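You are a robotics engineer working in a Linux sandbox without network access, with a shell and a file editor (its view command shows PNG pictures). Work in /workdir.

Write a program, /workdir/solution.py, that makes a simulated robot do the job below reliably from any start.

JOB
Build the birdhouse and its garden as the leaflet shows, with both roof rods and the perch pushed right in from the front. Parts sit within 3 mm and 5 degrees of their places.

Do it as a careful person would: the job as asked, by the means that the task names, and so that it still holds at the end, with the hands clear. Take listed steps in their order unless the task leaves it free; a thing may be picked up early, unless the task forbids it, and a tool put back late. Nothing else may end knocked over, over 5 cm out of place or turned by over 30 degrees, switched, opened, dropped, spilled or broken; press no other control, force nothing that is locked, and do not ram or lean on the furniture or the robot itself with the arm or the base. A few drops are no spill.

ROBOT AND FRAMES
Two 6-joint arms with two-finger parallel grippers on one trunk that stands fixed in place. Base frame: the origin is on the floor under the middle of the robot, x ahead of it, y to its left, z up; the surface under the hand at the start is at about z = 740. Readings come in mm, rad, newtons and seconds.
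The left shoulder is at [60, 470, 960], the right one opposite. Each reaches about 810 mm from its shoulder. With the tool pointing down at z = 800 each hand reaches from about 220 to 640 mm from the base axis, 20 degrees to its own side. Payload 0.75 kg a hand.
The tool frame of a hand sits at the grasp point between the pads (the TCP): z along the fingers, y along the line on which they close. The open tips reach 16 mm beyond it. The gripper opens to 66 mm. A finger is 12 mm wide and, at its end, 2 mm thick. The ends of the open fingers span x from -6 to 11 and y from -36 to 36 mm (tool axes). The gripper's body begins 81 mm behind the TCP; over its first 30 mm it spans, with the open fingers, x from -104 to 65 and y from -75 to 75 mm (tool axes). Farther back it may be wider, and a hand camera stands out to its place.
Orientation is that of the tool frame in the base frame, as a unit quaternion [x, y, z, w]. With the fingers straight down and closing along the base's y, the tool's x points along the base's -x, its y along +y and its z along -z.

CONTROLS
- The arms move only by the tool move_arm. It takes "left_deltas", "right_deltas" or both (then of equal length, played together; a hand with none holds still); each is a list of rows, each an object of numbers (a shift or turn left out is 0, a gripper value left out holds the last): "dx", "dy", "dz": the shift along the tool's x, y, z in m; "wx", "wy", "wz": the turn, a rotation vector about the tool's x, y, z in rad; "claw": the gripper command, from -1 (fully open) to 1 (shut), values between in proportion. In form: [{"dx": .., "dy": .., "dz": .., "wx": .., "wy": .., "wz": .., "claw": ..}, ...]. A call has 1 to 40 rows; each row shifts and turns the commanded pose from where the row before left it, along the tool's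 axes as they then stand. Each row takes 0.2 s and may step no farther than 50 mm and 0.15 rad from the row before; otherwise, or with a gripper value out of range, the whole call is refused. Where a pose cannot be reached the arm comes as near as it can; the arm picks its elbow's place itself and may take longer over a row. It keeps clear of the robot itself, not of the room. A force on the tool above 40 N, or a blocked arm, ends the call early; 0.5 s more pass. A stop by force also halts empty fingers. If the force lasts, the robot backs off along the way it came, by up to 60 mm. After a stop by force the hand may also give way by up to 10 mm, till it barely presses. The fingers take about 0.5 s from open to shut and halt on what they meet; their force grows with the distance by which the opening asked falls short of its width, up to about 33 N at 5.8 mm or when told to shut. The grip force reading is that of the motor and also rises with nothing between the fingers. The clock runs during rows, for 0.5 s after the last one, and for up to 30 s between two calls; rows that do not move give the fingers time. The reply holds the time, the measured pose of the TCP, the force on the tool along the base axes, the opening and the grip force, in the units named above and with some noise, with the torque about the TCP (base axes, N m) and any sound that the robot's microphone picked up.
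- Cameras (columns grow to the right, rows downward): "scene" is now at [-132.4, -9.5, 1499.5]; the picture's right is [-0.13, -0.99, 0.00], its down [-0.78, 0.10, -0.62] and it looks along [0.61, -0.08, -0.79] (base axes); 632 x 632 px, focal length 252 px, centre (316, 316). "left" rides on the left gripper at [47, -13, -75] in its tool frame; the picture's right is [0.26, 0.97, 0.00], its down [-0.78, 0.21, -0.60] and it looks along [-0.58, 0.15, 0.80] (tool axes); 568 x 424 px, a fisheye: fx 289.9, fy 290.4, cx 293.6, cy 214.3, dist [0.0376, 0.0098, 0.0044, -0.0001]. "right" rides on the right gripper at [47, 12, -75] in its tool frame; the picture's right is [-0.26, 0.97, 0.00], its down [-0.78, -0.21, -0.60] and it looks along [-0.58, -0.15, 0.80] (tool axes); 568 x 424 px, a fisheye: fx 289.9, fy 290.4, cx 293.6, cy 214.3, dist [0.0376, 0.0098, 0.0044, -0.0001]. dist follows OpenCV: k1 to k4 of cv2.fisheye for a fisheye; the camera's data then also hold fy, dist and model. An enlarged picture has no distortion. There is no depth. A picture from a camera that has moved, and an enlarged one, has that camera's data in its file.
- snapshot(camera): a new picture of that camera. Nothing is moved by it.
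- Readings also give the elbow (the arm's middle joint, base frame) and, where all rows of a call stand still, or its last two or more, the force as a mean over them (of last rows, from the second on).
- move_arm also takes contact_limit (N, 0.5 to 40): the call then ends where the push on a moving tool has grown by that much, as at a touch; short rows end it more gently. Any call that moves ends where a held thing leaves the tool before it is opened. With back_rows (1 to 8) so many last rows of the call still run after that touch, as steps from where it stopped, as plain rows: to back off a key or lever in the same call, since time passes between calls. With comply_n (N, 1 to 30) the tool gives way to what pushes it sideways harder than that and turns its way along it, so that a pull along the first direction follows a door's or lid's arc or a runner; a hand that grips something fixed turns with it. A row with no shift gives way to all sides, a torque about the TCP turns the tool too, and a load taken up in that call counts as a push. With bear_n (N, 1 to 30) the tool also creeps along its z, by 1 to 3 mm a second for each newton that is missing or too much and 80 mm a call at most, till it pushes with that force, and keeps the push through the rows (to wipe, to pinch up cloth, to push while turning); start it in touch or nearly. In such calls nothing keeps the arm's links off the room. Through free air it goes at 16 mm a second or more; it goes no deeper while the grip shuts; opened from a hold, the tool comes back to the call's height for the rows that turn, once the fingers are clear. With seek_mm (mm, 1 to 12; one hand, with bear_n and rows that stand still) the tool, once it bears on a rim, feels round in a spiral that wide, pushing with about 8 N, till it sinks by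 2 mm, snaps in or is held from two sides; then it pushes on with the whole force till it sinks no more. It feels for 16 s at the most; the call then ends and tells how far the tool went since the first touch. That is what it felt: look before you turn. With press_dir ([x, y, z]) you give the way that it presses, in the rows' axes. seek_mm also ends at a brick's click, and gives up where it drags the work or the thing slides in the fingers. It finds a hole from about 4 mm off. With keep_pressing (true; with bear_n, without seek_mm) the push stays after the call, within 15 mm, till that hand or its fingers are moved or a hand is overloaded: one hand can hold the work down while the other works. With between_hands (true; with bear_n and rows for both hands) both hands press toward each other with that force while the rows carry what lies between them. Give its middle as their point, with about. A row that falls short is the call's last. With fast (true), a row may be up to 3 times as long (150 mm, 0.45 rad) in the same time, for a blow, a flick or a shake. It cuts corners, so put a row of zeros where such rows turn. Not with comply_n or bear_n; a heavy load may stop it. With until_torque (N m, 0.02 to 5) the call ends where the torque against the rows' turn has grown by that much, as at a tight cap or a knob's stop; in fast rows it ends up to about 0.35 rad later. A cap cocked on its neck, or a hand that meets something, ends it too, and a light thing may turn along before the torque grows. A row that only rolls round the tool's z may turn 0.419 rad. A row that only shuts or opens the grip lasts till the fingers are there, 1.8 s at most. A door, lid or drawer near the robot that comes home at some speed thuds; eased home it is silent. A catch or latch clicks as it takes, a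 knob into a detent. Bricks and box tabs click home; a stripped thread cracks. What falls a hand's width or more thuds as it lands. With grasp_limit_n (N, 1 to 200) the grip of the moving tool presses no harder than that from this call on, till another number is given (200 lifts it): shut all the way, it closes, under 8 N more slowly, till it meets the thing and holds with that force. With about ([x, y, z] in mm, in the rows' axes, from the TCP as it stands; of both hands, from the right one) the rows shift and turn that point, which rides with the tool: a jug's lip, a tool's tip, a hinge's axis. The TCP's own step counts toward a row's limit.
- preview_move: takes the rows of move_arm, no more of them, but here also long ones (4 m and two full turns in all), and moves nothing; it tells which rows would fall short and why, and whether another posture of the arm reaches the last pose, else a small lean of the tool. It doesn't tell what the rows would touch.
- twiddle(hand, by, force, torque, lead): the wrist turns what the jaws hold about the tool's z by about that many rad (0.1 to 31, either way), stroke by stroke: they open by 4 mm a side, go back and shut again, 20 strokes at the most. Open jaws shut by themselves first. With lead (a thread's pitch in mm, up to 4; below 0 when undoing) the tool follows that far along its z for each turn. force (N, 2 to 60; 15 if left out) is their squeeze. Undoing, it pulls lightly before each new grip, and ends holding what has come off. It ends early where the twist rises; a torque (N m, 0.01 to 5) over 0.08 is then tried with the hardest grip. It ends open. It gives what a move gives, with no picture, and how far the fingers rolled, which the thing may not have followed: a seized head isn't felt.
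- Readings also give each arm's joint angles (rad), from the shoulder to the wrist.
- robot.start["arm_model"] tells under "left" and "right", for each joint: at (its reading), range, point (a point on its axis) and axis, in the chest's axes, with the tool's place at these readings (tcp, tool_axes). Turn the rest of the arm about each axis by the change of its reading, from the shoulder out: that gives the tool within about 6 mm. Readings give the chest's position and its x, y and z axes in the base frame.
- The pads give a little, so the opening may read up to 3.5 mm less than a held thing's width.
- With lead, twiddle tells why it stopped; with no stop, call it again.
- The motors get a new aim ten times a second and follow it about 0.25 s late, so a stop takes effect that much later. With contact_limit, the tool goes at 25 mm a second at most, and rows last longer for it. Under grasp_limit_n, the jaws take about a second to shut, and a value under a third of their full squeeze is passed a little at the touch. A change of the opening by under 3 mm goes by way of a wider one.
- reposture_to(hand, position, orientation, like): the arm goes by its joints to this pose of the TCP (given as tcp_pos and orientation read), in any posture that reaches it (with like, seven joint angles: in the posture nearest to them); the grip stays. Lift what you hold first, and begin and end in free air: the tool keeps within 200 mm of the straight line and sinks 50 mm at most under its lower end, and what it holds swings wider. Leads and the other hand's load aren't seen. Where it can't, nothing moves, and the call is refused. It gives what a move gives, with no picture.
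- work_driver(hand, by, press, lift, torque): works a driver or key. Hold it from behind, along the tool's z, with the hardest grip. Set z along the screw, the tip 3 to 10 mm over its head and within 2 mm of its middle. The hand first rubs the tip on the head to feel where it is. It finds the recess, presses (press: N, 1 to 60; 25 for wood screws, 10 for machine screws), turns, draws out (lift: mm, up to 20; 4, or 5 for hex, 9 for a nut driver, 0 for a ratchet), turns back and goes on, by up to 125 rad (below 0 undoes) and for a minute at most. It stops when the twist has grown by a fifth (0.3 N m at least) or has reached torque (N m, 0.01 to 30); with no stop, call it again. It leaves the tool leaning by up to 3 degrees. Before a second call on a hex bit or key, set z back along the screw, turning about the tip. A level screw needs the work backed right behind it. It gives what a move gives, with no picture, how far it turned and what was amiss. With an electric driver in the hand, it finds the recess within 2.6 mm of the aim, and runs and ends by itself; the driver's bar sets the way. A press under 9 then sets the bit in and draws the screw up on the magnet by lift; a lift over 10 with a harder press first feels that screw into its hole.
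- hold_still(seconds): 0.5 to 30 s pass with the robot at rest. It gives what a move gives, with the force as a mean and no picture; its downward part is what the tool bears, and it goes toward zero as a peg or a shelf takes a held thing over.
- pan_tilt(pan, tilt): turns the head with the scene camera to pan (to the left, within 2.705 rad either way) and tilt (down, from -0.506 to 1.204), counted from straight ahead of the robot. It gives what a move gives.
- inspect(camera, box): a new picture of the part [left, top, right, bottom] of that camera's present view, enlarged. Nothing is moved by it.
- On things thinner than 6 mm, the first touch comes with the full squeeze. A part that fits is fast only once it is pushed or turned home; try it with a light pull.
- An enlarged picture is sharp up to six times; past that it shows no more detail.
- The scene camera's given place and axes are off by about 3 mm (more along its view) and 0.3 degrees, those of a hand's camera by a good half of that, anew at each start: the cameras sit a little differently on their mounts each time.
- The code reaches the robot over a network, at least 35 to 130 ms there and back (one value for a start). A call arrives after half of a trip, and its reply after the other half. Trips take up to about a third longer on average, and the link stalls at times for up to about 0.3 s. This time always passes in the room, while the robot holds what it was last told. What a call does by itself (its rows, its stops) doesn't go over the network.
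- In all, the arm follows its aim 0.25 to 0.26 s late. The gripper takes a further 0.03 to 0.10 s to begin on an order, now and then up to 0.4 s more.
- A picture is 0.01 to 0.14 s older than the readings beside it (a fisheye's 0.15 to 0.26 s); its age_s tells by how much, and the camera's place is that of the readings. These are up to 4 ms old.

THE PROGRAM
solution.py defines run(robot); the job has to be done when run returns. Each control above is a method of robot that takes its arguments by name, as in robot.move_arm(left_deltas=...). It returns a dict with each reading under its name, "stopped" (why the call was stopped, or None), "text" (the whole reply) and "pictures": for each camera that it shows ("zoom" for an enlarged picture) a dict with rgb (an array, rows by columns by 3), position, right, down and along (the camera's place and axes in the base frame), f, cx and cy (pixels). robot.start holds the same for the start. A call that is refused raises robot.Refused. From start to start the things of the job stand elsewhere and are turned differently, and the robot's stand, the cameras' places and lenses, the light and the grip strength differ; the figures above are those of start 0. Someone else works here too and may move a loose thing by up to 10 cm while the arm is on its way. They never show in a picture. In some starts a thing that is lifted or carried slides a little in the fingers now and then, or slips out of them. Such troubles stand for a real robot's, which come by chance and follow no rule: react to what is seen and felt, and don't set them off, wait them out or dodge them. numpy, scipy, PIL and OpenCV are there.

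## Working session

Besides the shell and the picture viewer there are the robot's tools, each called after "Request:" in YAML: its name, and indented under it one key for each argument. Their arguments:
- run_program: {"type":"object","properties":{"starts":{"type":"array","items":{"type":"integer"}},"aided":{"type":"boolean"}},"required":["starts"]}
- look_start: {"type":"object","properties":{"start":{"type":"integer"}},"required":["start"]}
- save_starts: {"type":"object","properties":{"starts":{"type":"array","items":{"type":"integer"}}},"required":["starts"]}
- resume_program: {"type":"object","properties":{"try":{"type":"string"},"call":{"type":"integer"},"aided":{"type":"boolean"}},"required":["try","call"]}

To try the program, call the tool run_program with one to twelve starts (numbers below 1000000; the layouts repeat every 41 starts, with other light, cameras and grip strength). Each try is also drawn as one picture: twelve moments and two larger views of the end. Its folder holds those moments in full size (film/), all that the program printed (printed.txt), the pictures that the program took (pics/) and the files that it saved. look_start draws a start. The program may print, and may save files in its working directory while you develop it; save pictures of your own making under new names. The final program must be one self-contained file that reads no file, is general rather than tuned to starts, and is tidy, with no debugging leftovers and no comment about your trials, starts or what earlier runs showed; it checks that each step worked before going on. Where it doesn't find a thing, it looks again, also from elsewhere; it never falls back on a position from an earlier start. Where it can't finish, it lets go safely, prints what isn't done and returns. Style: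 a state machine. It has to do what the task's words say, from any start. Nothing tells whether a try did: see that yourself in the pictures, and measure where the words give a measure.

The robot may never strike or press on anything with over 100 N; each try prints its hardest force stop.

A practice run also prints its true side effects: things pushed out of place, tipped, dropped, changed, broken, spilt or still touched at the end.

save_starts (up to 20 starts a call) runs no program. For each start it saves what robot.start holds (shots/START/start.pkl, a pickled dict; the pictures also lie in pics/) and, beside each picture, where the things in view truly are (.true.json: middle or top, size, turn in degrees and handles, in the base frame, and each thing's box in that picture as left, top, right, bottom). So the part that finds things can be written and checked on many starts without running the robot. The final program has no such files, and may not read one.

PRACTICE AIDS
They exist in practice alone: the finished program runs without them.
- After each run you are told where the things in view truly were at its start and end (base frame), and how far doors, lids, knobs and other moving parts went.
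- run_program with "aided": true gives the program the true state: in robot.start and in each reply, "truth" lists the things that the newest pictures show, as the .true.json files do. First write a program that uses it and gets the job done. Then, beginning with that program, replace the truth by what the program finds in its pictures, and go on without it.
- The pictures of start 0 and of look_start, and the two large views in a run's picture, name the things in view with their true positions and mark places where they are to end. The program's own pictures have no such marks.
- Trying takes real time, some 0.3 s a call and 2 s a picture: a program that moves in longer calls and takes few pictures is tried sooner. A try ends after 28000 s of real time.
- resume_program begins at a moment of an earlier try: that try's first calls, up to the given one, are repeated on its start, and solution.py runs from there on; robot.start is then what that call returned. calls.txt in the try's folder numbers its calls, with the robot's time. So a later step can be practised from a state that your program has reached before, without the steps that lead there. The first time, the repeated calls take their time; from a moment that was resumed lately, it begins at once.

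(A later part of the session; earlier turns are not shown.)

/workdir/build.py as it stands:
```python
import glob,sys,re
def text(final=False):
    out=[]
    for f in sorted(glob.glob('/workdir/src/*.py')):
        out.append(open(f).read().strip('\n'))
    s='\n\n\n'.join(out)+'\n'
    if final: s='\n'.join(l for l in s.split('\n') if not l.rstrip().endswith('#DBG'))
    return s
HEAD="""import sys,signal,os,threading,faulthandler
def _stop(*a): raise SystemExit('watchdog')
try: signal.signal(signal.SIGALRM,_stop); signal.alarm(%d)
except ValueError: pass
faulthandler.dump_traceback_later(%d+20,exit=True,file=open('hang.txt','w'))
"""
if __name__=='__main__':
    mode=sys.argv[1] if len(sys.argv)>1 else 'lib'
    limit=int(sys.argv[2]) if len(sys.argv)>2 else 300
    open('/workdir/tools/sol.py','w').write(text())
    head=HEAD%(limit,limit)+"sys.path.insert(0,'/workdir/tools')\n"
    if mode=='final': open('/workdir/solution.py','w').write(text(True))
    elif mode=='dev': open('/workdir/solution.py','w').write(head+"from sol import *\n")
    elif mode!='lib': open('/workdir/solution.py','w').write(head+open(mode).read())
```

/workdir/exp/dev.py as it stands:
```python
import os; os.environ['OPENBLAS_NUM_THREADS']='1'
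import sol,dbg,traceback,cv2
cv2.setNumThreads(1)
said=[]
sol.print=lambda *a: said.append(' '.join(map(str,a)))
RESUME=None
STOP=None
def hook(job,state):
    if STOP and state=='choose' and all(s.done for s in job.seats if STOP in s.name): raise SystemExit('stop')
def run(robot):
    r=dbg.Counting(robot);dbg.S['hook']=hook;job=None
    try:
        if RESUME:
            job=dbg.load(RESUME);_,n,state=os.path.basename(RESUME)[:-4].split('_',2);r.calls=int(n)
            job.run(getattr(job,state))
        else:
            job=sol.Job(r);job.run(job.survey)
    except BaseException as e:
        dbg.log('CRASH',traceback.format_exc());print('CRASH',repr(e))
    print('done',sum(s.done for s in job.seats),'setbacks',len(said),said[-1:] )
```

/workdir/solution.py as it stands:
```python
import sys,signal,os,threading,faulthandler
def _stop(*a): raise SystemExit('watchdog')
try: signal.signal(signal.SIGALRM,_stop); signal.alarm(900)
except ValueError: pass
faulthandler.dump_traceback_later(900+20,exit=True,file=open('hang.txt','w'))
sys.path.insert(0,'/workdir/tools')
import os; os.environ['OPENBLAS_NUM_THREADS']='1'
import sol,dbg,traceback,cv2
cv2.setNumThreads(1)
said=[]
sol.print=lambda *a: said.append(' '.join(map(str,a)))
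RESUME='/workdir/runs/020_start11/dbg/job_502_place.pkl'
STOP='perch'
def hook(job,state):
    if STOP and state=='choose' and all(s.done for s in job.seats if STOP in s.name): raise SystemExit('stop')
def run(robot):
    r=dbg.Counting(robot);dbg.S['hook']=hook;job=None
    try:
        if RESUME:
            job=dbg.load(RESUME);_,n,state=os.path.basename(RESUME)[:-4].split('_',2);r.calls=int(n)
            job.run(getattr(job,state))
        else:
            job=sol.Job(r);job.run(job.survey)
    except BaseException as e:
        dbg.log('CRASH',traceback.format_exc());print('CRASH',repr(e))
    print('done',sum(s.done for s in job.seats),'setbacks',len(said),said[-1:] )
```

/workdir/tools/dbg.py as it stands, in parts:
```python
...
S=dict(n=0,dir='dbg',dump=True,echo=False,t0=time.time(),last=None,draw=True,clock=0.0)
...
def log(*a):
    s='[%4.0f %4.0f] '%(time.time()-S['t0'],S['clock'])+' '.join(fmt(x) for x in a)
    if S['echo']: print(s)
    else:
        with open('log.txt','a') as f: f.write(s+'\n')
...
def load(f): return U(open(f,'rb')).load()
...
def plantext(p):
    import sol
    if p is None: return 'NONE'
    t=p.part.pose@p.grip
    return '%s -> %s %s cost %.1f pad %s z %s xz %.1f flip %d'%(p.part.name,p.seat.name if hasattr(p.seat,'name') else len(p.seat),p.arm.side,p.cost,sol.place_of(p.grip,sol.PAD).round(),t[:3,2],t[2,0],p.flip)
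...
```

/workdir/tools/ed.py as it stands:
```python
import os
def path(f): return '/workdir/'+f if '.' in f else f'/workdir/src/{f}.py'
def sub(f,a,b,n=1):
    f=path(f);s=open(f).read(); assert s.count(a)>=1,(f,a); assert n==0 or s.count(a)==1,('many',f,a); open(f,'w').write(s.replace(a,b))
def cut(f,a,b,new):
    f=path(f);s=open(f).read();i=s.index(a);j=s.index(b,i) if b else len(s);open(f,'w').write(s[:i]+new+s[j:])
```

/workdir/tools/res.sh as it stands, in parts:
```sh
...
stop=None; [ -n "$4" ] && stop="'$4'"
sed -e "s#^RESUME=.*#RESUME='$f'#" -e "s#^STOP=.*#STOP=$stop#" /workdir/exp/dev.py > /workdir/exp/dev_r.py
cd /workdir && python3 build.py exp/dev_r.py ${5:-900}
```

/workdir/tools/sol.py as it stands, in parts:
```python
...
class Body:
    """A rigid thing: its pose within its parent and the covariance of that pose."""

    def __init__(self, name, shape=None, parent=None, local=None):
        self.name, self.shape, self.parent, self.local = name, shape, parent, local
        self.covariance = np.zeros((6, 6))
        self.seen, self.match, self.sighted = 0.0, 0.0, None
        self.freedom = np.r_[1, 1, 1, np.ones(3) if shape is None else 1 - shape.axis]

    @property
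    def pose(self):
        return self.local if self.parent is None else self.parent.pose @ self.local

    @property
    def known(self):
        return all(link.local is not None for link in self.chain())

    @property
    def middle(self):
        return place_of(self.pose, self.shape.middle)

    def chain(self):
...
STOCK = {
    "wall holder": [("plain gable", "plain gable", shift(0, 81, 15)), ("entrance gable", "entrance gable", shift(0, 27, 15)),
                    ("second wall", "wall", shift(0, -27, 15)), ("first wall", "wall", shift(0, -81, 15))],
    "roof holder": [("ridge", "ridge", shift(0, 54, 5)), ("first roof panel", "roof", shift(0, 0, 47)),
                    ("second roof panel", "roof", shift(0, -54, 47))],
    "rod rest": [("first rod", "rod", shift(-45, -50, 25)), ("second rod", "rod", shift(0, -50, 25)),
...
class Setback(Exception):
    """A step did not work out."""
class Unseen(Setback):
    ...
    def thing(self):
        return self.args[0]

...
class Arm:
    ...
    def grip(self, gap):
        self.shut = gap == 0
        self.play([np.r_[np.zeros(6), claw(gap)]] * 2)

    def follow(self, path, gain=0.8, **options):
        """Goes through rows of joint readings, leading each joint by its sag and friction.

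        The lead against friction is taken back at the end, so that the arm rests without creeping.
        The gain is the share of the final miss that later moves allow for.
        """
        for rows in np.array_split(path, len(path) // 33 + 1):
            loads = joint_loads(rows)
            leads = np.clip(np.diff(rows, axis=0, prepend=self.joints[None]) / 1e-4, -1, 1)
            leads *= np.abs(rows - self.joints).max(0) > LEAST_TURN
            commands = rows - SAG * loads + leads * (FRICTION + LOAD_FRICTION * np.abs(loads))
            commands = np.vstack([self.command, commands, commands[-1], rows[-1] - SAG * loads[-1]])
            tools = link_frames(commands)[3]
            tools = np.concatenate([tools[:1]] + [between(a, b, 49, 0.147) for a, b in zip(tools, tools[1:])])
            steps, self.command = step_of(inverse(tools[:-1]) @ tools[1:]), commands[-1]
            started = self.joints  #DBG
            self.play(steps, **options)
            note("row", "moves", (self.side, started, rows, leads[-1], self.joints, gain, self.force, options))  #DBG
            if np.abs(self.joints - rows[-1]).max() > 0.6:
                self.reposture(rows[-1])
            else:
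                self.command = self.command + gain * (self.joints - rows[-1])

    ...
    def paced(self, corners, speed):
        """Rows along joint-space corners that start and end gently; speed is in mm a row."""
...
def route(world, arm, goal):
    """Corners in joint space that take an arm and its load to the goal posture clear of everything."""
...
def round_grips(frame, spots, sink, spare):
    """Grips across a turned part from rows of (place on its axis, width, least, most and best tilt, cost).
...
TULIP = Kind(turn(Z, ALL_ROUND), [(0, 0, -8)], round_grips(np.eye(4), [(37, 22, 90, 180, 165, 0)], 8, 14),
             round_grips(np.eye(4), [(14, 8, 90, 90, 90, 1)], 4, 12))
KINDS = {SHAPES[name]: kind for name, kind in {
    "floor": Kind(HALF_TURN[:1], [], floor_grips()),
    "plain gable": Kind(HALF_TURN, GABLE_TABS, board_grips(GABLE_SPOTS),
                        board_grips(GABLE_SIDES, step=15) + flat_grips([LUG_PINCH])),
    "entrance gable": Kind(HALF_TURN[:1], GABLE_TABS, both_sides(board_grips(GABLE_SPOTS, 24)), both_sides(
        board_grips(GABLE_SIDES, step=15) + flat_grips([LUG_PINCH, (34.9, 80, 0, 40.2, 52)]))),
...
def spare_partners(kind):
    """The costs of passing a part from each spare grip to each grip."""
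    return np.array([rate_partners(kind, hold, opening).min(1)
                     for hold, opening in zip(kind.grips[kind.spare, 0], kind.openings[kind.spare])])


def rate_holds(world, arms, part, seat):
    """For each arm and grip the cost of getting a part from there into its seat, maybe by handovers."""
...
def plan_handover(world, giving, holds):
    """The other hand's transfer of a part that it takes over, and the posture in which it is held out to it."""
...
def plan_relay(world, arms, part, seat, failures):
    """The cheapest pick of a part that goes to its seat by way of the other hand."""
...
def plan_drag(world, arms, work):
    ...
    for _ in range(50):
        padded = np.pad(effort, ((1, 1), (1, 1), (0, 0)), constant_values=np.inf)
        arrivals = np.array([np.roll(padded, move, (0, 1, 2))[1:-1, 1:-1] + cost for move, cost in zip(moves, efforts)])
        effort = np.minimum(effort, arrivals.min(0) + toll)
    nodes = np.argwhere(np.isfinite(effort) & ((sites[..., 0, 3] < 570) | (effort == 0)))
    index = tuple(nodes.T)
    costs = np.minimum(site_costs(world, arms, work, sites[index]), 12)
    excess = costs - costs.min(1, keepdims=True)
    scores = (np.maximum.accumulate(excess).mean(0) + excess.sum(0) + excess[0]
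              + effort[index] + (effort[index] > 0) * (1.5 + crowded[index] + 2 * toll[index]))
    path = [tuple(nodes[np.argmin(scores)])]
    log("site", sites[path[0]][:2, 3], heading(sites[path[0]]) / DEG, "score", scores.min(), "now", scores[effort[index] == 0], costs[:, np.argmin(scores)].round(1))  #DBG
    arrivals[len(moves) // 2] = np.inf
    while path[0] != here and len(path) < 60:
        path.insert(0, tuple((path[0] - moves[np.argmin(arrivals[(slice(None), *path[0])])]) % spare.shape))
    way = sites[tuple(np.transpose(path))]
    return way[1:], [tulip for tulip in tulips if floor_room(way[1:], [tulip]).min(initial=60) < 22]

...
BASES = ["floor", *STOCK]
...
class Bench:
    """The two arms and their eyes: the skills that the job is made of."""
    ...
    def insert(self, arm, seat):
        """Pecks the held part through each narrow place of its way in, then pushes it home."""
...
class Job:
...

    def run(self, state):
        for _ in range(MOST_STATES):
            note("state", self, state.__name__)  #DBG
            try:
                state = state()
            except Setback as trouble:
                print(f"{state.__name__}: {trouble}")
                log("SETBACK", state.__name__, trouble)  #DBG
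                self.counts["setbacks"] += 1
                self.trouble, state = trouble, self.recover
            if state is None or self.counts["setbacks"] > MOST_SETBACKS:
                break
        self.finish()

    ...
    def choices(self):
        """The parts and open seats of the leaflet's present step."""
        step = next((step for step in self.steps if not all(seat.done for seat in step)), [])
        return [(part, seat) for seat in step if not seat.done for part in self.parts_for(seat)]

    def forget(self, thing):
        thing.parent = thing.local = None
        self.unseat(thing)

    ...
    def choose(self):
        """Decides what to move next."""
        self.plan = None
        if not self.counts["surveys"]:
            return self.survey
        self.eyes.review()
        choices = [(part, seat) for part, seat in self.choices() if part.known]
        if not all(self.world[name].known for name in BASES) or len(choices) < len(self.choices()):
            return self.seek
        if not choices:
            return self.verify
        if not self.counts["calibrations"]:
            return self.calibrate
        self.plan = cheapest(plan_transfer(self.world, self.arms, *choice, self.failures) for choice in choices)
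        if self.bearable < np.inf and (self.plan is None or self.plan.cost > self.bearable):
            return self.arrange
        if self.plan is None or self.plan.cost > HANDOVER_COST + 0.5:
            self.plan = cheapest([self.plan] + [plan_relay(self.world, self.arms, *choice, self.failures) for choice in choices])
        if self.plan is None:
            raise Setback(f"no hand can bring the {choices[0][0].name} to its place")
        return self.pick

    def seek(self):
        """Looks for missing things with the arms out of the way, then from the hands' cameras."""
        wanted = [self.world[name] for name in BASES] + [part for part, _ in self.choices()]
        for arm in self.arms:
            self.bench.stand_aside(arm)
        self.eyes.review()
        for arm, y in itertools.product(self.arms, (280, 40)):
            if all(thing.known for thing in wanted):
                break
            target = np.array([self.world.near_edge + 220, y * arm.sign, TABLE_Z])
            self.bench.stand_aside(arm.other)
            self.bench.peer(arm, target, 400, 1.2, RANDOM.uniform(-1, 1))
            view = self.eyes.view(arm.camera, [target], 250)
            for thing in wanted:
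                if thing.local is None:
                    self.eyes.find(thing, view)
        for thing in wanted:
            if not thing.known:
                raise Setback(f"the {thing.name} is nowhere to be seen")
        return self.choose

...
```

```bash
cd /workdir && cat > /tmp/e3.py <<'EOF'
import sys;sys.path.insert(0,'/workdir/tools')
from ed import *
sub('f_plan','''             round_grips(np.eye(4), [(14, 8, 90, 90, 90, 1)], 4, 12))''','''             round_grips(np.eye(4), [(15, 8, 90, 105, 90, 0.5), (-5, 8, 0, 75, 30, 0.5)], 4, 12))''')
sub('f_plan','''    scores = (np.maximum.accumulate(excess).mean(0) + excess.sum(0) + excess[0]
''','''    turned_away = 2.5 * (1 - sites[index][:, 0, 1])
    scores = (np.maximum.accumulate(excess).mean(0) + excess.sum(0) + excess[0] + turned_away
''')
sub('e_arm','''        for rows in np.array_split(path, len(path) // 33 + 1):
''','''        legs = np.split(path, np.nonzero(path[:-2, 4] * self.flip < -0.25)[0][:1] + 1)
        for rows in [rows for leg in legs for rows in np.array_split(leg, len(leg) // 33 + 1)]:
''')
sub('e_arm','''        The gain is the share of the final miss that later moves allow for.
''','''        The gain is the share of the final miss that later moves allow for.
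        A call ends once the wrist has bent the other way, since the robot may not follow it there.
''')
EOF
python3 /tmp/e3.py; python3 build.py; cat > /tmp/y.py <<'EOF'
import sys;sys.path.insert(0,'/workdir/tools')
from top import *
import dbg,sol,time
dbg.S.update(echo=True,dump=False,dir='/tmp/dbg')
j=dbg.load('runs/020_start8/dbg/job_557_choose.pkl');W=j.world;arms=j.arms
part,seat=j.choices()[0]
kind=KINDS[part.shape];t=time.time()
print(spare_partners(kind).round(0))
p=plan_relay(W,arms,part,seat,[]);print(dbg.plantext(p),time.time()-t)
H=rate_holds(W,arms,part,seat)
while p and p.passes_on:
    p=plan_handover(W,p,H)[0];print(dbg.plantext(p))
EOF
python3 /tmp/y.py
```

```text
[[ 8. inf  7.  7. inf inf inf inf inf inf inf inf  5.  5. inf inf inf inf  5.  5.  5.  5.  6.  6.  6. inf  6.  6.  6.  6.]
 [ 7.  7.  6.  6.  5.  5.  5.  5.  5.  5.  5.  5.  5.  5. inf inf inf inf inf inf inf inf inf inf inf inf inf inf inf inf]
 [inf inf inf inf inf inf inf inf inf inf inf inf inf inf inf inf inf inf  5.  5.  5.  5.  5.  5.  5.  5.  6.  5.  7.  6.]
 [inf inf inf inf inf inf inf inf inf inf inf inf inf inf inf inf inf inf  6.  6.  5.  5. inf  5. inf inf inf inf inf inf]
 [ 6.  6.  5.  5.  4.  4.  3.  3.  3.  3.  3.  3.  3.  3.  5.  5.  4.  5. inf inf inf inf inf inf inf inf inf inf inf inf]
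 [ 6.  6.  5.  5.  4.  4.  3.  3.  3.  3.  3.  3.  3.  3.  5.  6.  4.  5. inf inf inf inf inf inf inf inf inf inf inf inf]
 [ 6.  6.  5.  5.  4.  4.  3.  3.  3.  3.  3.  3.  3.  3.  5.  5.  5.  5. inf inf inf inf inf inf inf inf inf inf inf inf]
 [ 6.  6.  5.  5.  4.  4.  3.  3.  3.  3.  3.  3.  3.  3.  5.  5.  5.  5. inf inf inf inf inf inf inf inf inf inf inf inf]
 [ 6.  6.  5.  5.  4.  4.  3.  3.  3.  3.  3.  3.  3.  3.  5.  5.  5.  5. inf inf inf inf inf inf inf inf inf inf inf inf]
 [ 6.  6.  5.  5.  4.  4.  3.  3.  3.  3.  3.  3.  3.  3.  5.  5.  5.  5. inf inf inf inf inf inf inf inf inf inf inf inf]
 [ 6.  6.  5.  5.  4.  4.  3.  3.  3.  3.  3.  3.  3.  3.  6.  5.  5.  5. inf inf inf inf inf inf inf inf inf inf inf inf]
 [ 6.  6.  5.  5.  4.  4.  3.  3.  3.  3.  3.  3.  3.  3.  5.  5.  5.  5. inf inf inf inf inf inf inf inf inf inf inf inf]
 [ 6.  6.  5.  5.  4.  4.  4.  4.  3.  3.  3.  3.  3.  3. inf inf inf inf inf inf inf inf inf inf inf inf inf inf inf inf]
 [ 6.  6.  5.  5.  4.  4.  3.  3.  3.  3.  3.  3.  3.  3.  6.  6.  5.  6. inf inf inf inf inf inf inf inf inf inf inf inf]
 [ 6.  6.  5.  5.  4.  4.  4.  4.  3.  3.  3.  3.  3.  3. inf inf inf inf inf inf inf inf inf inf inf inf inf inf inf inf]
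 [ 6.  6.  5.  5.  4.  4.  3.  3.  3.  3.  3.  3.  3.  3.  6.  6.  5.  6. inf inf inf inf inf inf inf inf inf inf inf inf]]
yellow tulip -> yellow tulip left cost 12.8 pad [-0.  0. 37.] z [-0.21  0.16 -0.97] xz 0.3 flip 1 5.318407297134399
yellow tulip -> yellow tulip right cost 12.8 pad [-2.  2. 15.] z [ 0.75 -0.61 -0.26] xz 1.0 flip 1
yellow tulip -> yellow tulip left cost 8.2 pad [-4. -1. -5.] z [0.47 0.18 0.86] xz 0.5 flip 1
yellow tulip -> yellow tulip right cost 3.1 pad [-0.  0. 37.] z [ 0.45 -0.21 -0.87] xz 0.5 flip 1
```

```bash
cd /workdir && nproc && cat > /tmp/e4.py <<'EOF'
import sys;sys.path.insert(0,'/workdir/tools')
from ed import *
sub('i_job','''            except Setback as trouble:
                print(f"{state.__name__}: {trouble}")
                log("SETBACK", state.__name__, trouble)  #DBG
''','''            except self.troubles as trouble:
                print(f"{state.__name__}: {trouble}")
                log("SETBACK", state.__name__, trouble, "" if isinstance(trouble, Setback) else __import__("traceback").format_exc())  #DBG
''')
sub('i_job','''            except Setback as trouble:
                print(f"finish''','''            except self.troubles as trouble:
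                print(f"finish''')
sub('i_job','''    def run(self, state):''','''    @property
    def troubles(self):
        return Setback, self.eyes.robot.Refused, ValueError

    def run(self, state):''')
sub('i_job','''        if not all(self.world[name].known for name in BASES) or len(choices) < len(self.choices()):
            return self.seek
''','''        if not all(thing.known for thing in self.wanted()):
            return self.seek
''')
sub('i_job','''        choices = [(part, seat) for part, seat in self.choices() if part.known]
''','''        choices = self.choices()
''')
sub('i_job','''    def forget(self''','''    def wanted(self):
        """The things whose places must be known for the present step."""
        return [self.world[name] for name in BASES] + [part for part, _ in self.choices()]

    def forget(self''')
sub('i_job','''        wanted = [self.world[name] for name in BASES] + [part for part, _ in self.choices()]
        for arm in self.arms:''','''        wanted = self.wanted()
        for arm in self.arms:''')
sub('exp/dev.py','''def run(robot):
''','''DROP=0
def inject(robot):
    import numpy as np
    rng=np.random.default_rng(int(abs(sum(robot.start['left_tcp_pos'])*10))+int(robot.start['pictures']['scene']['f']*100))
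    todo=[n for l in sol.STOCK.values() for n,_,_ in l if rng.random()<DROP];dbg.log('TODROP',todo)
    old=sol.Bench.travel
    def travel(self,arm,joints):
        if arm.held is not None and arm.held.name in todo:
            todo.remove(arm.held.name);path=arm.paced(sol.route(self.world,arm,joints),36);k=int((len(path)+1)*rng.random())
            if k: arm.follow(path[:k])
            dbg.log('INJECT',arm.held.name,arm.held.middle)
            arm.grip(arm.gap+16);arm.grip(0);raise sol.Setback('injected drop of '+arm.held.name)
        old(self,arm,joints)
    sol.Bench.travel=travel
def run(robot):
    if DROP and not RESUME: inject(robot)
''')
EOF
python3 /tmp/e4.py; sed 's/^DROP=0/DROP=0.25/' exp/dev.py > exp/dev_d.py; python3 build.py exp/dev_d.py 4500; cat tools/dry.sh; timeout 500 python3 exp/p1.py 8 3
```

```text
2
cd /workdir; python3 build.py
(timeout 550 python3 exp/p1.py 0 1 2 3 4 5 6 7 8 9 2>&1| grep -v 'table [0-9]' >/tmp/a.txt) & timeout 550 python3 exp/p1.py 10 11 12 13 14 15 16 17 18 19 2>&1| grep -v 'table [0-9]' > /tmp/b.txt; wait; cat /tmp/a.txt /tmp/b.txt | grep -v SETBACK
8 (365,-10,12): DRAGl6(345,50,-78) BGl0.0 FGl0.0 LWl0.0 RWl0.9 Rr0.6 RRPr0.7 LRPr1.2 RRr0.0 LRr1.0 >r4.0 Pl3.4 YTl0.3 PTl1.9 LFl1.9 RFl1.9 [23s]
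3 (552,-62,-90): GHl0.0 GHl0.4 DRAGr6(432,-22,-90) BGl1.2 FGl0.2 LWl2.4 >l11.5 >r10.4 >l7.1 RWr3.8 Rr0.5 RRPr0.6 LRPr1.2 RRr0.0 LRr0.5 Pr2.2 PTl0.1 YTl0.6 LFl0.9 RFl2.0 [28s]
```

Request:
run_program:
  starts: [58,59,3,49,50,41,42,47,55,60,45,53]

```text
start 58: the program ran to its end; ended at 504 s after 350 calls; force stops 0; side effects: none; picture: runs/023_start58/film.png
truly, at the start (base frame, mm): birdhouse floor middle [537.0, 74.0, 749.0], turned -104.0 degrees; plain gable middle [552.0, 416.0, 818.0], turned 0.0 degrees; entrance gable middle [552.0, 359.0, 818.0], turned 0.0 degrees; side wall middle [552.0, 308.0, 796.0], turned 0.0 degrees; roof panel middle [571.0, -154.0, 787.0], turned 174.0 degrees; side wall middle [552.0, 254.0, 796.0], turned 0.0 degrees; roof panel middle [570.0, -208.0, 787.0], turned 174.0 degrees; ridge board middle [572.0, -100.0, 771.0], turned -1.0 degrees; picket fence middle [358.0, 296.0, 770.0], turned -17.0 degrees; wooden tulip middle [335.0, 93.0, 767.0], turned -155.0 degrees; picket fence middle [343.0, 248.0, 770.0], turned -17.0 degrees; wooden tulip middle [447.0, 467.0, 767.0], turned 174.0 degrees; roof rod middle [391.0, -169.0, 765.0], turned 9.0 degrees; roof rod middle [347.0, -176.0, 765.0], turned 9.0 degrees; perch middle [476.0, -150.0, 746.0], turned -175.0 degrees; rod rest middle [391.0, -173.0, 754.0], turned 9.0 degrees
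truly, at the end (base frame, mm): birdhouse floor middle [401.0, 78.0, 749.0], turned -73.0 degrees; plain gable middle [474.0, 101.0, 821.0], turned -73.0 degrees; entrance gable middle [540.0, 265.0, 826.0], turned -12.0 degrees; side wall middle [552.0, 308.0, 796.0], turned 0.0 degrees; roof panel middle [571.0, -154.0, 787.0], turned 174.0 degrees; side wall middle [552.0, 252.0, 796.0], turned 0.0 degrees; roof panel middle [570.0, -208.0, 787.0], turned 174.0 degrees; ridge board middle [572.0, -100.0, 771.0], turned -1.0 degrees; picket fence middle [358.0, 295.0, 770.0], turned -17.0 degrees; wooden tulip middle [373.0, 343.0, 774.0], turned -36.0 degrees; picket fence middle [343.0, 248.0, 770.0], turned -17.0 degrees; wooden tulip middle [447.0, 467.0, 767.0], turned 174.0 degrees; roof rod middle [391.0, -169.0, 765.0], turned 9.0 degrees; roof rod middle [347.0, -176.0, 765.0], turned 9.0 degrees; perch middle [476.0, -150.0, 746.0], turned -175.0 degrees; garden holder middle [366.0, 319.0, 747.0], turned -107.0 degrees
done 1 setbacks 11 ['Not done: front gable, left wall, right wall, ridge, left roof panel, right roof panel, left rod, right rod, perch, left fence, right fence, pink tulip, yellow tulip.']

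start 59: the program ran to its end; ended at 681 s after 417 calls; force stops 0; side effects: none; picture: runs/023_start59/film.png
truly, at the start (base frame, mm): birdhouse floor middle [503.0, -35.0, 749.0], turned -92.0 degrees; plain gable middle [552.0, 276.0, 818.0], turned 8.0 degrees; entrance gable middle [560.0, 219.0, 818.0], turned 8.0 degrees; side wall middle [567.0, 169.0, 796.0], turned 8.0 degrees; roof panel middle [582.0, -243.0, 787.0], turned 172.0 degrees; side wall middle [575.0, 116.0, 796.0], turned 8.0 degrees; roof panel middle [579.0, -297.0, 787.0], turned 172.0 degrees; ridge board middle [585.0, -189.0, 771.0], turned -3.0 degrees; picket fence middle [393.0, 229.0, 770.0], turned 7.0 degrees; wooden tulip middle [349.0, 32.0, 767.0], turned 115.0 degrees; picket fence middle [399.0, 180.0, 770.0], turned 7.0 degrees; wooden tulip middle [337.0, 99.0, 767.0], turned -88.0 degrees; roof rod middle [369.0, -260.0, 765.0], turned -1.0 degrees; roof rod middle [324.0, -259.0, 765.0], turned -1.0 degrees; perch middle [434.0, -221.0, 756.0], turned -52.0 degrees; rod rest middle [369.0, -264.0, 754.0], turned -1.0 degrees
truly, at the end (base frame, mm): birdhouse floor middle [380.0, -29.0, 749.0], turned -94.0 degrees; plain gable middle [457.0, -34.0, 821.0], turned -94.0 degrees; entrance gable middle [360.0, -27.0, 821.0], turned -94.0 degrees; side wall middle [413.0, 21.0, 799.0], turned -4.0 degrees; roof panel middle [407.0, -69.0, 868.0], turned -94.0 degrees; side wall middle [406.0, -83.0, 799.0], turned 176.0 degrees; roof panel middle [536.0, -362.0, 755.0], turned -61.0 degrees; ridge board middle [410.0, -31.0, 892.0], turned -4.0 degrees; picket fence middle [393.0, 230.0, 770.0], turned 7.0 degrees; wooden tulip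 middle [387.0, 279.0, 774.0], turned 159.0 degrees; picket fence middle [399.0, 180.0, 770.0], turned 7.0 degrees; wooden tulip middle [337.0, 99.0, 767.0], turned -88.0 degrees; roof rod middle [369.0, -260.0, 765.0], turned -1.0 degrees; roof rod middle [324.0, -259.0, 765.0], turned -1.0 degrees; perch middle [434.0, -221.0, 756.0], turned -52.0 degrees
done 6 setbacks 11 ['Not done: left roof panel, left rod, right rod, perch, left fence, right fence, pink tulip, yellow tulip.']

start 3: the program ran to its end; ended at 743 s after 547 calls; force stops 0; side effects: none; picture: runs/023_start3/film.png
truly, at the start (base frame, mm): birdhouse floor middle [552.0, -62.0, 749.0], turned -90.0 degrees; plain gable middle [595.0, 262.0, 818.0], turned 6.0 degrees; entrance gable middle [601.0, 206.0, 818.0], turned 6.0 degrees; side wall middle [607.0, 155.0, 796.0], turned 6.0 degrees; roof panel middle [618.0, -292.0, 787.0], turned 170.0 degrees; side wall middle [613.0, 101.0, 796.0], turned 6.0 degrees; roof panel middle [614.0, -346.0, 787.0], turned 170.0 degrees; ridge board middle [622.0, -239.0, 771.0], turned -5.0 degrees; picket fence middle [429.0, 171.0, 770.0], turned -5.0 degrees; wooden tulip middle [405.0, -95.0, 767.0], turned 114.0 degrees; picket fence middle [425.0, 122.0, 770.0], turned -5.0 degrees; wooden tulip middle [449.0, 56.0, 767.0], turned 107.0 degrees; roof rod middle [426.0, -311.0, 765.0], turned -1.0 degrees; roof rod middle [381.0, -310.0, 765.0], turned -1.0 degrees; perch middle [471.0, -312.0, 765.0], turned -1.0 degrees; rod rest middle [425.0, -315.0, 754.0], turned -1.0 degrees
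truly, at the end (base frame, mm): birdhouse floor middle [437.0, -25.0, 749.0], turned -91.0 degrees; plain gable middle [514.0, -27.0, 821.0], turned -91.0 degrees; entrance gable middle [417.0, -25.0, 821.0], turned -92.0 degrees; side wall middle [468.0, 26.0, 799.0], turned -1.0 degrees; roof panel middle [618.0, -292.0, 787.0], turned 160.0 degrees; side wall middle [465.0, -78.0, 799.0], turned 179.0 degrees; roof panel middle [614.0, -346.0, 787.0], turned 160.0 degrees; ridge board middle [567.0, -112.0, 779.0], turned -2.0 degrees; picket fence middle [430.0, 172.0, 770.0], turned -5.0 degrees; wooden tulip middle [519.0, 349.0, 750.0], turned -113.0 degrees; picket fence middle [425.0, 122.0, 770.0], turned -5.0 degrees; wooden tulip middle [434.0, 221.0, 774.0], turned -121.0 degrees; roof rod middle [426.0, -311.0, 765.0], turned -1.0 degrees; roof rod middle [381.0, -310.0, 765.0], turned -1.0 degrees; perch middle [471.0, -312.0, 765.0], turned -1.0 degrees; rod rest middle [425.0, -315.0, 754.0], turned -1.0 degrees
done 4 setbacks 16 ['Not done: ridge, left roof panel, right roof panel, left rod, right rod, perch, left fence, right fence, pink tulip, yellow tulip.']

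start 49: the program ran to its end; ended at 323 s after 220 calls; force stops 0; side effects: none; picture: runs/023_start49/film.png
truly, at the start (base frame, mm): birdhouse floor middle [365.0, -10.0, 749.0], turned 12.0 degrees; plain gable middle [541.0, 322.0, 818.0], turned -1.0 degrees; entrance gable middle [540.0, 265.0, 818.0], turned -1.0 degrees; side wall middle [539.0, 214.0, 796.0], turned -1.0 degrees; roof panel middle [516.0, -243.0, 787.0], turned 172.0 degrees; side wall middle [537.0, 160.0, 796.0], turned -1.0 degrees; roof panel middle [513.0, -297.0, 787.0], turned 172.0 degrees; ridge board middle [518.0, -190.0, 771.0], turned -3.0 degrees; picket fence middle [391.0, 250.0, 770.0], turned -2.0 degrees; wooden tulip middle [579.0, 18.0, 767.0], turned -141.0 degrees; picket fence middle [389.0, 200.0, 770.0], turned -2.0 degrees; wooden tulip middle [312.0, 249.0, 767.0], turned 12.0 degrees; roof rod middle [340.0, -223.0, 765.0], turned -1.0 degrees; roof rod middle [295.0, -222.0, 765.0], turned -1.0 degrees; perch middle [385.0, -225.0, 765.0], turned -1.0 degrees; rod rest middle [339.0, -227.0, 754.0], turned -1.0 degrees
truly, at the end (base frame, mm): birdhouse floor middle [350.0, 49.0, 749.0], turned -77.0 degrees; plain gable middle [425.0, 66.0, 821.0], turned -77.0 degrees; entrance gable middle [330.0, 44.0, 821.0], turned -77.0 degrees; side wall middle [367.0, 106.0, 799.0], turned 13.0 degrees; roof panel middle [516.0, -244.0, 787.0], turned 160.0 degrees; side wall middle [391.0, 5.0, 799.0], turned 13.0 degrees; roof panel middle [513.0, -298.0, 787.0], turned 160.0 degrees; ridge board middle [445.0, -1.0, 784.0], turned 8.0 degrees; picket fence middle [391.0, 250.0, 770.0], turned -2.0 degrees; wooden tulip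 middle [579.0, 18.0, 767.0], turned -141.0 degrees; picket fence middle [389.0, 200.0, 770.0], turned -2.0 degrees; wooden tulip middle [312.0, 249.0, 767.0], turned 12.0 degrees; roof rod middle [340.0, -223.0, 765.0], turned -1.0 degrees; roof rod middle [295.0, -222.0, 765.0], turned -1.0 degrees; perch middle [385.0, -225.0, 765.0], turned -1.0 degrees
done 4 setbacks 11 ['Not done: ridge, left roof panel, right roof panel, left rod, right rod, perch, left fence, right fence, pink tulip, yellow tulip.']

start 50: the program ran to its end; ended at 531 s after 371 calls; force stops 0; side effects: none; picture: runs/023_start50/film.png
truly, at the start (base frame, mm): birdhouse floor middle [468.0, 115.0, 749.0], turned -99.0 degrees; plain gable middle [521.0, 460.0, 818.0], turned -3.0 degrees; entrance gable middle [518.0, 403.0, 818.0], turned -3.0 degrees; side wall middle [516.0, 352.0, 796.0], turned -3.0 degrees; roof panel middle [530.0, -126.0, 787.0], turned 179.0 degrees; side wall middle [513.0, 298.0, 796.0], turned -3.0 degrees; roof panel middle [534.0, -180.0, 787.0], turned 179.0 degrees; ridge board middle [527.0, -72.0, 771.0], turned 4.0 degrees; picket fence middle [371.0, 325.0, 770.0], turned 0.0 degrees; wooden tulip middle [293.0, 221.0, 767.0], turned -155.0 degrees; picket fence middle [371.0, 275.0, 770.0], turned 0.0 degrees; wooden tulip middle [279.0, 330.0, 767.0], turned -15.0 degrees; roof rod middle [323.0, -140.0, 765.0], turned 5.0 degrees; roof rod middle [278.0, -144.0, 765.0], turned 5.0 degrees; perch middle [389.0, -112.0, 756.0], turned -72.0 degrees; garden holder middle [371.0, 350.0, 747.0], turned -90.0 degrees
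truly, at the end (base frame, mm): birdhouse floor middle [352.0, 54.0, 749.0], turned -80.0 degrees; plain gable middle [429.0, 67.0, 821.0], turned -80.0 degrees; entrance gable middle [333.0, 51.0, 821.0], turned -81.0 degrees; side wall middle [390.0, 8.0, 799.0], turned -171.0 degrees; roof panel middle [530.0, -126.0, 787.0], turned 165.0 degrees; side wall middle [374.0, 111.0, 799.0], turned -171.0 degrees; roof panel middle [534.0, -180.0, 787.0], turned 169.0 degrees; ridge board middle [380.0, 59.0, 904.0], turned 10.0 degrees; picket fence middle [371.0, 325.0, 770.0], turned 0.0 degrees; wooden tulip middle [293.0, 221.0, 767.0], turned -155.0 degrees; picket fence middle [371.0, 275.0, 770.0], turned 0.0 degrees; wooden tulip middle [279.0, 330.0, 767.0], turned -15.0 degrees; roof rod middle [323.0, -140.0, 765.0], turned 5.0 degrees; roof rod middle [278.0, -144.0, 765.0], turned 5.0 degrees; perch middle [389.0, -112.0, 756.0], turned -72.0 degrees; garden holder middle [371.0, 350.0, 747.0], turned -90.0 degrees
done 4 setbacks 13 ['Not done: ridge, left roof panel, right roof panel, left rod, right rod, perch, left fence, right fence, pink tulip, yellow tulip.']

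start 41: the program ran to its end; ended at 372 s after 242 calls; force stops 0; side effects: none; picture: runs/023_start41/film.png
truly, at the start (base frame, mm): birdhouse floor middle [500.0, -69.0, 749.0], turned -83.0 degrees; plain gable middle [515.0, 322.0, 818.0], turned 0.0 degrees; entrance gable middle [515.0, 264.0, 818.0], turned 0.0 degrees; side wall middle [514.0, 214.0, 796.0], turned 0.0 degrees; roof panel middle [518.0, -299.0, 787.0], turned 159.0 degrees; side wall middle [514.0, 160.0, 796.0], turned 0.0 degrees; roof panel middle [502.0, -351.0, 787.0], turned 159.0 degrees; ridge board middle [533.0, -247.0, 771.0], turned -17.0 degrees; picket fence middle [352.0, 193.0, 770.0], turned -4.0 degrees; wooden tulip middle [566.0, 69.0, 767.0], turned -84.0 degrees; picket fence middle [348.0, 143.0, 770.0], turned -4.0 degrees; wooden tulip middle [286.0, -4.0, 767.0], turned 74.0 degrees; roof rod middle [316.0, -275.0, 765.0], turned -2.0 degrees; roof rod middle [271.0, -273.0, 765.0], turned -2.0 degrees; perch middle [361.0, -278.0, 765.0], turned -2.0 degrees; rod rest middle [316.0, -279.0, 754.0], turned -2.0 degrees
truly, at the end (base frame, mm): birdhouse floor middle [341.0, 13.0, 749.0], turned -84.0 degrees; plain gable middle [418.0, 21.0, 821.0], turned -84.0 degrees; entrance gable middle [321.0, 10.0, 821.0], turned -84.0 degrees; side wall middle [365.0, 67.0, 799.0], turned 6.0 degrees; roof panel middle [518.0, -299.0, 787.0], turned 159.0 degrees; side wall middle [496.0, 63.0, 743.0], turned 0.0 degrees; roof panel middle [502.0, -351.0, 787.0], turned 159.0 degrees; ridge board middle [533.0, -247.0, 771.0], turned -17.0 degrees; picket fence middle [352.0, 193.0, 770.0], turned -4.0 degrees; wooden tulip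 middle [566.0, 69.0, 767.0], turned -84.0 degrees; picket fence middle [348.0, 143.0, 770.0], turned -4.0 degrees; wooden tulip middle [310.0, 167.0, 757.0], turned -124.0 degrees; roof rod middle [316.0, -275.0, 765.0], turned -2.0 degrees; roof rod middle [271.0, -273.0, 765.0], turned -2.0 degrees; perch middle [361.0, -278.0, 765.0], turned -2.0 degrees
done 3 setbacks 13 ['Not done: right wall, ridge, left roof panel, right roof panel, left rod, right rod, perch, left fence, right fence, pink tulip, yellow tulip.']

start 42: the program ran to its end; ended at 1114 s after 755 calls; force stops 0; side effects: none; picture: runs/023_start42/film.png
truly, at the start (base frame, mm): birdhouse floor middle [515.0, 57.0, 749.0], turned 175.0 degrees; plain gable middle [509.0, 396.0, 818.0], turned 1.0 degrees; entrance gable middle [510.0, 339.0, 818.0], turned 1.0 degrees; side wall middle [512.0, 288.0, 796.0], turned 1.0 degrees; roof panel middle [524.0, -171.0, 787.0], turned 174.0 degrees; side wall middle [513.0, 234.0, 796.0], turned 1.0 degrees; roof panel middle [523.0, -225.0, 787.0], turned 174.0 degrees; ridge board middle [525.0, -117.0, 771.0], turned -1.0 degrees; picket fence middle [370.0, 296.0, 770.0], turned -3.0 degrees; wooden tulip middle [331.0, -17.0, 767.0], turned 163.0 degrees; picket fence middle [368.0, 246.0, 770.0], turned -3.0 degrees; wooden tulip middle [320.0, 127.0, 767.0], turned -107.0 degrees; roof rod middle [322.0, -171.0, 765.0], turned 3.0 degrees; roof rod middle [277.0, -173.0, 765.0], turned 3.0 degrees; perch middle [367.0, -170.0, 765.0], turned 3.0 degrees; rod rest middle [321.0, -175.0, 754.0], turned 3.0 degrees
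truly, at the end (base frame, mm): birdhouse floor middle [373.0, 78.0, 749.0], turned -84.0 degrees; plain gable middle [450.0, 86.0, 821.0], turned -84.0 degrees; entrance gable middle [353.0, 76.0, 821.0], turned -84.0 degrees; side wall middle [398.0, 133.0, 799.0], turned 6.0 degrees; roof panel middle [399.0, 119.0, 868.0], turned 96.0 degrees; side wall middle [408.0, 30.0, 799.0], turned 6.0 degrees; roof panel middle [407.0, 43.0, 868.0], turned -84.0 degrees; ridge board middle [403.0, 81.0, 892.0], turned 6.0 degrees; picket fence middle [286.0, 22.0, 773.0], turned 96.0 degrees; wooden tulip middle [310.0, 132.0, 777.0], turned 68.0 degrees; picket fence middle [276.0, 117.0, 773.0], turned -84.0 degrees; wooden tulip middle [322.0, 13.0, 777.0], turned -12.0 degrees; roof rod middle [387.0, 122.0, 873.0], turned -84.0 degrees; roof rod middle [394.0, 38.0, 873.0], turned -84.0 degrees; perch middle [335.0, 74.0, 801.0], turned -83.0 degrees; garden holder middle [372.0, 319.0, 747.0], turned -93.0 degrees
done 14 setbacks 5 ['The birdhouse and its garden are built.']

start 47: the program ran to its end; ended at 334 s after 242 calls; force stops 0; side effects: none; picture: runs/023_start47/film.png
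truly, at the start (base frame, mm): birdhouse floor middle [457.0, 7.0, 749.0], turned -91.0 degrees; plain gable middle [501.0, 414.0, 818.0], turned -1.0 degrees; entrance gable middle [500.0, 357.0, 818.0], turned -1.0 degrees; side wall middle [498.0, 306.0, 796.0], turned -1.0 degrees; roof panel middle [528.0, -186.0, 787.0], turned 178.0 degrees; side wall middle [497.0, 252.0, 796.0], turned -1.0 degrees; roof panel middle [531.0, -240.0, 787.0], turned 178.0 degrees; ridge board middle [525.0, -133.0, 771.0], turned 3.0 degrees; picket fence middle [294.0, 184.0, 770.0], turned 5.0 degrees; wooden tulip middle [485.0, 151.0, 767.0], turned -179.0 degrees; picket fence middle [299.0, 135.0, 770.0], turned 5.0 degrees; wooden tulip middle [324.0, 384.0, 767.0], turned 61.0 degrees; roof rod middle [344.0, -187.0, 765.0], turned 9.0 degrees; roof rod middle [299.0, -194.0, 765.0], turned 9.0 degrees; perch middle [388.0, -181.0, 765.0], turned 9.0 degrees; rod rest middle [344.0, -191.0, 754.0], turned 9.0 degrees
truly, at the end (base frame, mm): birdhouse floor middle [337.0, 3.0, 749.0], turned -89.0 degrees; plain gable middle [414.0, 3.0, 821.0], turned -89.0 degrees; entrance gable middle [317.0, 3.0, 821.0], turned -89.0 degrees; side wall middle [366.0, 55.0, 799.0], turned 1.0 degrees; roof panel middle [528.0, -187.0, 787.0], turned 153.0 degrees; side wall middle [367.0, -49.0, 799.0], turned 1.0 degrees; roof panel middle [531.0, -240.0, 787.0], turned 175.0 degrees; ridge board middle [527.0, -157.0, 762.0], turned 3.0 degrees; picket fence middle [294.0, 184.0, 770.0], turned 5.0 degrees; wooden tulip middle [485.0, 151.0, 767.0], turned -179.0 degrees; picket fence middle [299.0, 135.0, 770.0], turned 5.0 degrees; wooden tulip middle [324.0, 384.0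, 767.0], turned 61.0 degrees; roof rod middle [344.0, -187.0, 765.0], turned 9.0 degrees; roof rod middle [299.0, -194.0, 765.0], turned 9.0 degrees; perch middle [388.0, -181.0, 765.0], turned 9.0 degrees
done 4 setbacks 11 ['Not done: ridge, left roof panel, right roof panel, left rod, right rod, perch, left fence, right fence, pink tulip, yellow tulip.']

start 55: the program ran to its end; ended at 930 s after 702 calls; force stops 0; side effects: none; picture: runs/023_start55/film.png
truly, at the start (base frame, mm): birdhouse floor middle [526.0, 0.0, 749.0], turned -90.0 degrees; plain gable middle [589.0, 379.0, 818.0], turned -9.0 degrees; entrance gable middle [580.0, 323.0, 818.0], turned -9.0 degrees; side wall middle [571.0, 272.0, 796.0], turned -9.0 degrees; roof panel middle [574.0, -197.0, 787.0], turned -172.0 degrees; side wall middle [562.0, 219.0, 796.0], turned -9.0 degrees; roof panel middle [586.0, -249.0, 787.0], turned -172.0 degrees; ridge board middle [562.0, -144.0, 771.0], turned 13.0 degrees; picket fence middle [396.0, 278.0, 770.0], turned -2.0 degrees; wooden tulip middle [322.0, 152.0, 767.0], turned -26.0 degrees; picket fence middle [395.0, 228.0, 770.0], turned -2.0 degrees; wooden tulip middle [457.0, 462.0, 767.0], turned 44.0 degrees; roof rod middle [367.0, -186.0, 765.0], turned -3.0 degrees; roof rod middle [322.0, -184.0, 765.0], turned -3.0 degrees; perch middle [412.0, -189.0, 765.0], turned -3.0 degrees; rod rest middle [366.0, -190.0, 754.0], turned -3.0 degrees
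truly, at the end (base frame, mm): birdhouse floor middle [409.0, 9.0, 749.0], turned -101.0 degrees; plain gable middle [485.0, -6.0, 821.0], turned -101.0 degrees; entrance gable middle [390.0, 12.0, 821.0], turned -101.0 degrees; side wall middle [449.0, 54.0, 799.0], turned -11.0 degrees; roof panel middle [432.0, -35.0, 868.0], turned -101.0 degrees; side wall middle [429.0, -48.0, 799.0], turned -11.0 degrees; roof panel middle [446.0, 41.0, 868.0], turned 79.0 degrees; ridge board middle [439.0, 3.0, 892.0], turned -10.0 degrees; picket fence middle [309.0, -21.0, 773.0], turned -101.0 degrees; wooden tulip middle [363.0, 79.0, 777.0], turned 63.0 degrees; picket fence middle [327.0, 73.0, 773.0], turned -101.0 degrees; wooden tulip middle [341.0, -40.0, 777.0], turned -61.0 degrees; roof rod middle [435.0, 47.0, 873.0], turned -101.0 degrees; roof rod middle [419.0, -36.0, 873.0], turned -101.0 degrees; perch middle [372.0, 15.0, 801.0], turned -100.0 degrees; garden holder middle [397.0, 302.0, 747.0], turned -92.0 degrees
done 14 setbacks 1 ['The birdhouse and its garden are built.']

start 60: the program ran to its end; ended at 460 s after 302 calls; force stops 0; side effects: bird back on the floor; picture: runs/023_start60/film.png
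truly, at the start (base frame, mm): birdhouse floor middle [461.0, -27.0, 749.0], turned -104.0 degrees; plain gable middle [520.0, 325.0, 818.0], turned -5.0 degrees; entrance gable middle [515.0, 268.0, 818.0], turned -5.0 degrees; side wall middle [511.0, 218.0, 796.0], turned -5.0 degrees; roof panel middle [527.0, -252.0, 787.0], turned -176.0 degrees; side wall middle [506.0, 164.0, 796.0], turned -5.0 degrees; roof panel middle [536.0, -306.0, 787.0], turned -176.0 degrees; ridge board middle [519.0, -199.0, 771.0], turned 9.0 degrees; picket fence middle [375.0, 216.0, 770.0], turned 1.0 degrees; wooden tulip middle [264.0, 160.0, 767.0], turned -159.0 degrees; picket fence middle [376.0, 166.0, 770.0], turned 1.0 degrees; wooden tulip middle [677.0, 327.0, 767.0], turned 54.0 degrees; roof rod middle [338.0, -237.0, 765.0], turned 2.0 degrees; roof rod middle [293.0, -239.0, 765.0], turned 2.0 degrees; perch middle [370.0, -188.0, 756.0], turned -8.0 degrees; rod rest middle [338.0, -241.0, 754.0], turned 2.0 degrees
truly, at the end (base frame, mm): birdhouse floor middle [339.0, 37.0, 749.0], turned -90.0 degrees; plain gable middle [340.0, -269.0, 3.0], turned 147.0 degrees; entrance gable middle [515.0, 268.0, 818.0], turned -5.0 degrees; side wall middle [511.0, 218.0, 796.0], turned -5.0 degrees; roof panel middle [527.0, -252.0, 787.0], turned -176.0 degrees; side wall middle [506.0, 164.0, 796.0], turned -5.0 degrees; roof panel middle [536.0, -306.0, 787.0], turned -176.0 degrees; ridge board middle [519.0, -199.0, 771.0], turned 9.0 degrees; picket fence middle [375.0, 216.0, 770.0], turned 1.0 degrees; wooden tulip middle [264.0, 160.0, 767.0], turned -159.0 degrees; picket fence middle [376.0, 166.0, 770.0], turned 1.0 degrees; wooden tulip middle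 [677.0, 327.0, 767.0], turned 54.0 degrees; roof rod middle [338.0, -237.0, 765.0], turned 2.0 degrees; roof rod middle [288.0, -237.0, 768.0], turned -164.0 degrees; perch middle [370.0, -188.0, 756.0], turned -8.0 degrees
done 0 setbacks 11 ['Not done: back gable, front gable, left wall, right wall, ridge, left roof panel, right roof panel, left rod, right rod, perch, left fence, right fence, pink tulip, yellow tulip.']

start 45: the program ran to its end; ended at 555 s after 415 calls; force stops 0; side effects: none; picture: runs/023_start45/film.png
truly, at the start (base frame, mm): birdhouse floor middle [543.0, 51.0, 749.0], turned -77.0 degrees; plain gable middle [581.0, 372.0, 818.0], turned -7.0 degrees; entrance gable middle [574.0, 316.0, 818.0], turned -7.0 degrees; side wall middle [568.0, 265.0, 796.0], turned -7.0 degrees; roof panel middle [551.0, -160.0, 787.0], turned 176.0 degrees; side wall middle [561.0, 212.0, 796.0], turned -7.0 degrees; roof panel middle [551.0, -214.0, 787.0], turned 176.0 degrees; ridge board middle [550.0, -106.0, 771.0], turned 1.0 degrees; picket fence middle [381.0, 259.0, 770.0], turned -16.0 degrees; picket fence middle [367.0, 211.0, 770.0], turned -16.0 degrees; wooden tulip middle [392.0, 415.0, 767.0], turned 51.0 degrees; roof rod middle [377.0, -164.0, 765.0], turned -5.0 degrees; roof rod middle [332.0, -160.0, 765.0], turned -5.0 degrees; perch middle [421.0, -169.0, 765.0], turned -5.0 degrees; rod rest middle [376.0, -168.0, 754.0], turned -5.0 degrees; garden holder middle [388.0, 283.0, 747.0], turned -106.0 degrees
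truly, at the end (base frame, mm): birdhouse floor middle [408.0, 70.0, 749.0], turned -78.0 degrees; plain gable middle [484.0, 86.0, 821.0], turned -78.0 degrees; entrance gable middle [389.0, 66.0, 821.0], turned -78.0 degrees; side wall middle [427.0, 127.0, 799.0], turned -168.0 degrees; roof panel middle [551.0, -160.0, 787.0], turned 169.0 degrees; side wall middle [449.0, 25.0, 799.0], turned -168.0 degrees; roof panel middle [551.0, -214.0, 787.0], turned 169.0 degrees; ridge board middle [533.0, -68.0, 766.0], turned 3.0 degrees; picket fence middle [381.0, 259.0, 770.0], turned -16.0 degrees; wooden tulip middle [658.0, 435.0, 767.0], turned -162.0 degrees; picket fence middle [367.0, 211.0, 770.0], turned -16.0 degrees; wooden tulip middle [392.0, 415.0, 767.0], turned 51.0 degrees; roof rod middle [377.0, -164.0, 765.0], turned -5.0 degrees; roof rod middle [332.0, -160.0, 765.0], turned -5.0 degrees; perch middle [421.0, -169.0, 765.0], turned -5.0 degrees
done 4 setbacks 15 ['Not done: ridge, left roof panel, right roof panel, left rod, right rod, perch, left fence, right fence, pink tulip, yellow tulip.']

start 53: the program ran to its end; ended at 507 s after 388 calls; force stops 0; side effects: none; picture: runs/023_start53/film.png
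truly, at the start (base frame, mm): birdhouse floor middle [410.0, 39.0, 749.0], turned 162.0 degrees; plain gable middle [531.0, 380.0, 818.0], turned -7.0 degrees; entrance gable middle [524.0, 323.0, 818.0], turned -7.0 degrees; side wall middle [518.0, 273.0, 796.0], turned -7.0 degrees; roof panel middle [527.0, -237.0, 787.0], turned 169.0 degrees; side wall middle [511.0, 219.0, 796.0], turned -7.0 degrees; roof panel middle [521.0, -291.0, 787.0], turned 169.0 degrees; ridge board middle [533.0, -184.0, 771.0], turned -6.0 degrees; picket fence middle [378.0, 266.0, 770.0], turned -5.0 degrees; wooden tulip middle [583.0, 147.0, 767.0], turned -73.0 degrees; picket fence middle [374.0, 217.0, 770.0], turned -5.0 degrees; wooden tulip middle [419.0, 467.0, 767.0], turned 0.0 degrees; roof rod middle [320.0, -191.0, 765.0], turned 3.0 degrees; roof rod middle [275.0, -193.0, 765.0], turned 3.0 degrees; perch middle [365.0, -141.0, 756.0], turned -50.0 degrees; garden holder middle [380.0, 291.0, 747.0], turned -95.0 degrees
truly, at the end (base frame, mm): birdhouse floor middle [352.0, 64.0, 749.0], turned -79.0 degrees; plain gable middle [531.0, 380.0, 818.0], turned -7.0 degrees; entrance gable middle [524.0, 323.0, 818.0], turned -7.0 degrees; side wall middle [518.0, 273.0, 796.0], turned -7.0 degrees; roof panel middle [527.0, -237.0, 787.0], turned 169.0 degrees; side wall middle [511.0, 219.0, 796.0], turned -7.0 degrees; roof panel middle [521.0, -291.0, 787.0], turned 169.0 degrees; ridge board middle [533.0, -184.0, 771.0], turned -6.0 degrees; picket fence middle [378.0, 266.0, 770.0], turned -5.0 degrees; wooden tulip middle [583.0, 147.0, 767.0], turned -73.0 degrees; picket fence middle [374.0, 217.0, 770.0], turned -5.0 degrees; wooden tulip middle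 [419.0, 467.0, 767.0], turned 0.0 degrees; roof rod middle [320.0, -191.0, 765.0], turned 3.0 degrees; roof rod middle [275.0, -193.0, 765.0], turned 3.0 degrees; perch middle [365.0, -141.0, 756.0], turned -50.0 degrees; garden holder middle [380.0, 291.0, 747.0], turned -95.0 degrees
done 0 setbacks 11 ['Not done: back gable, front gable, left wall, right wall, ridge, left roof panel, right roof panel, left rod, right rod, perch, left fence, right fence, pink tulip, yellow tulip.']
```

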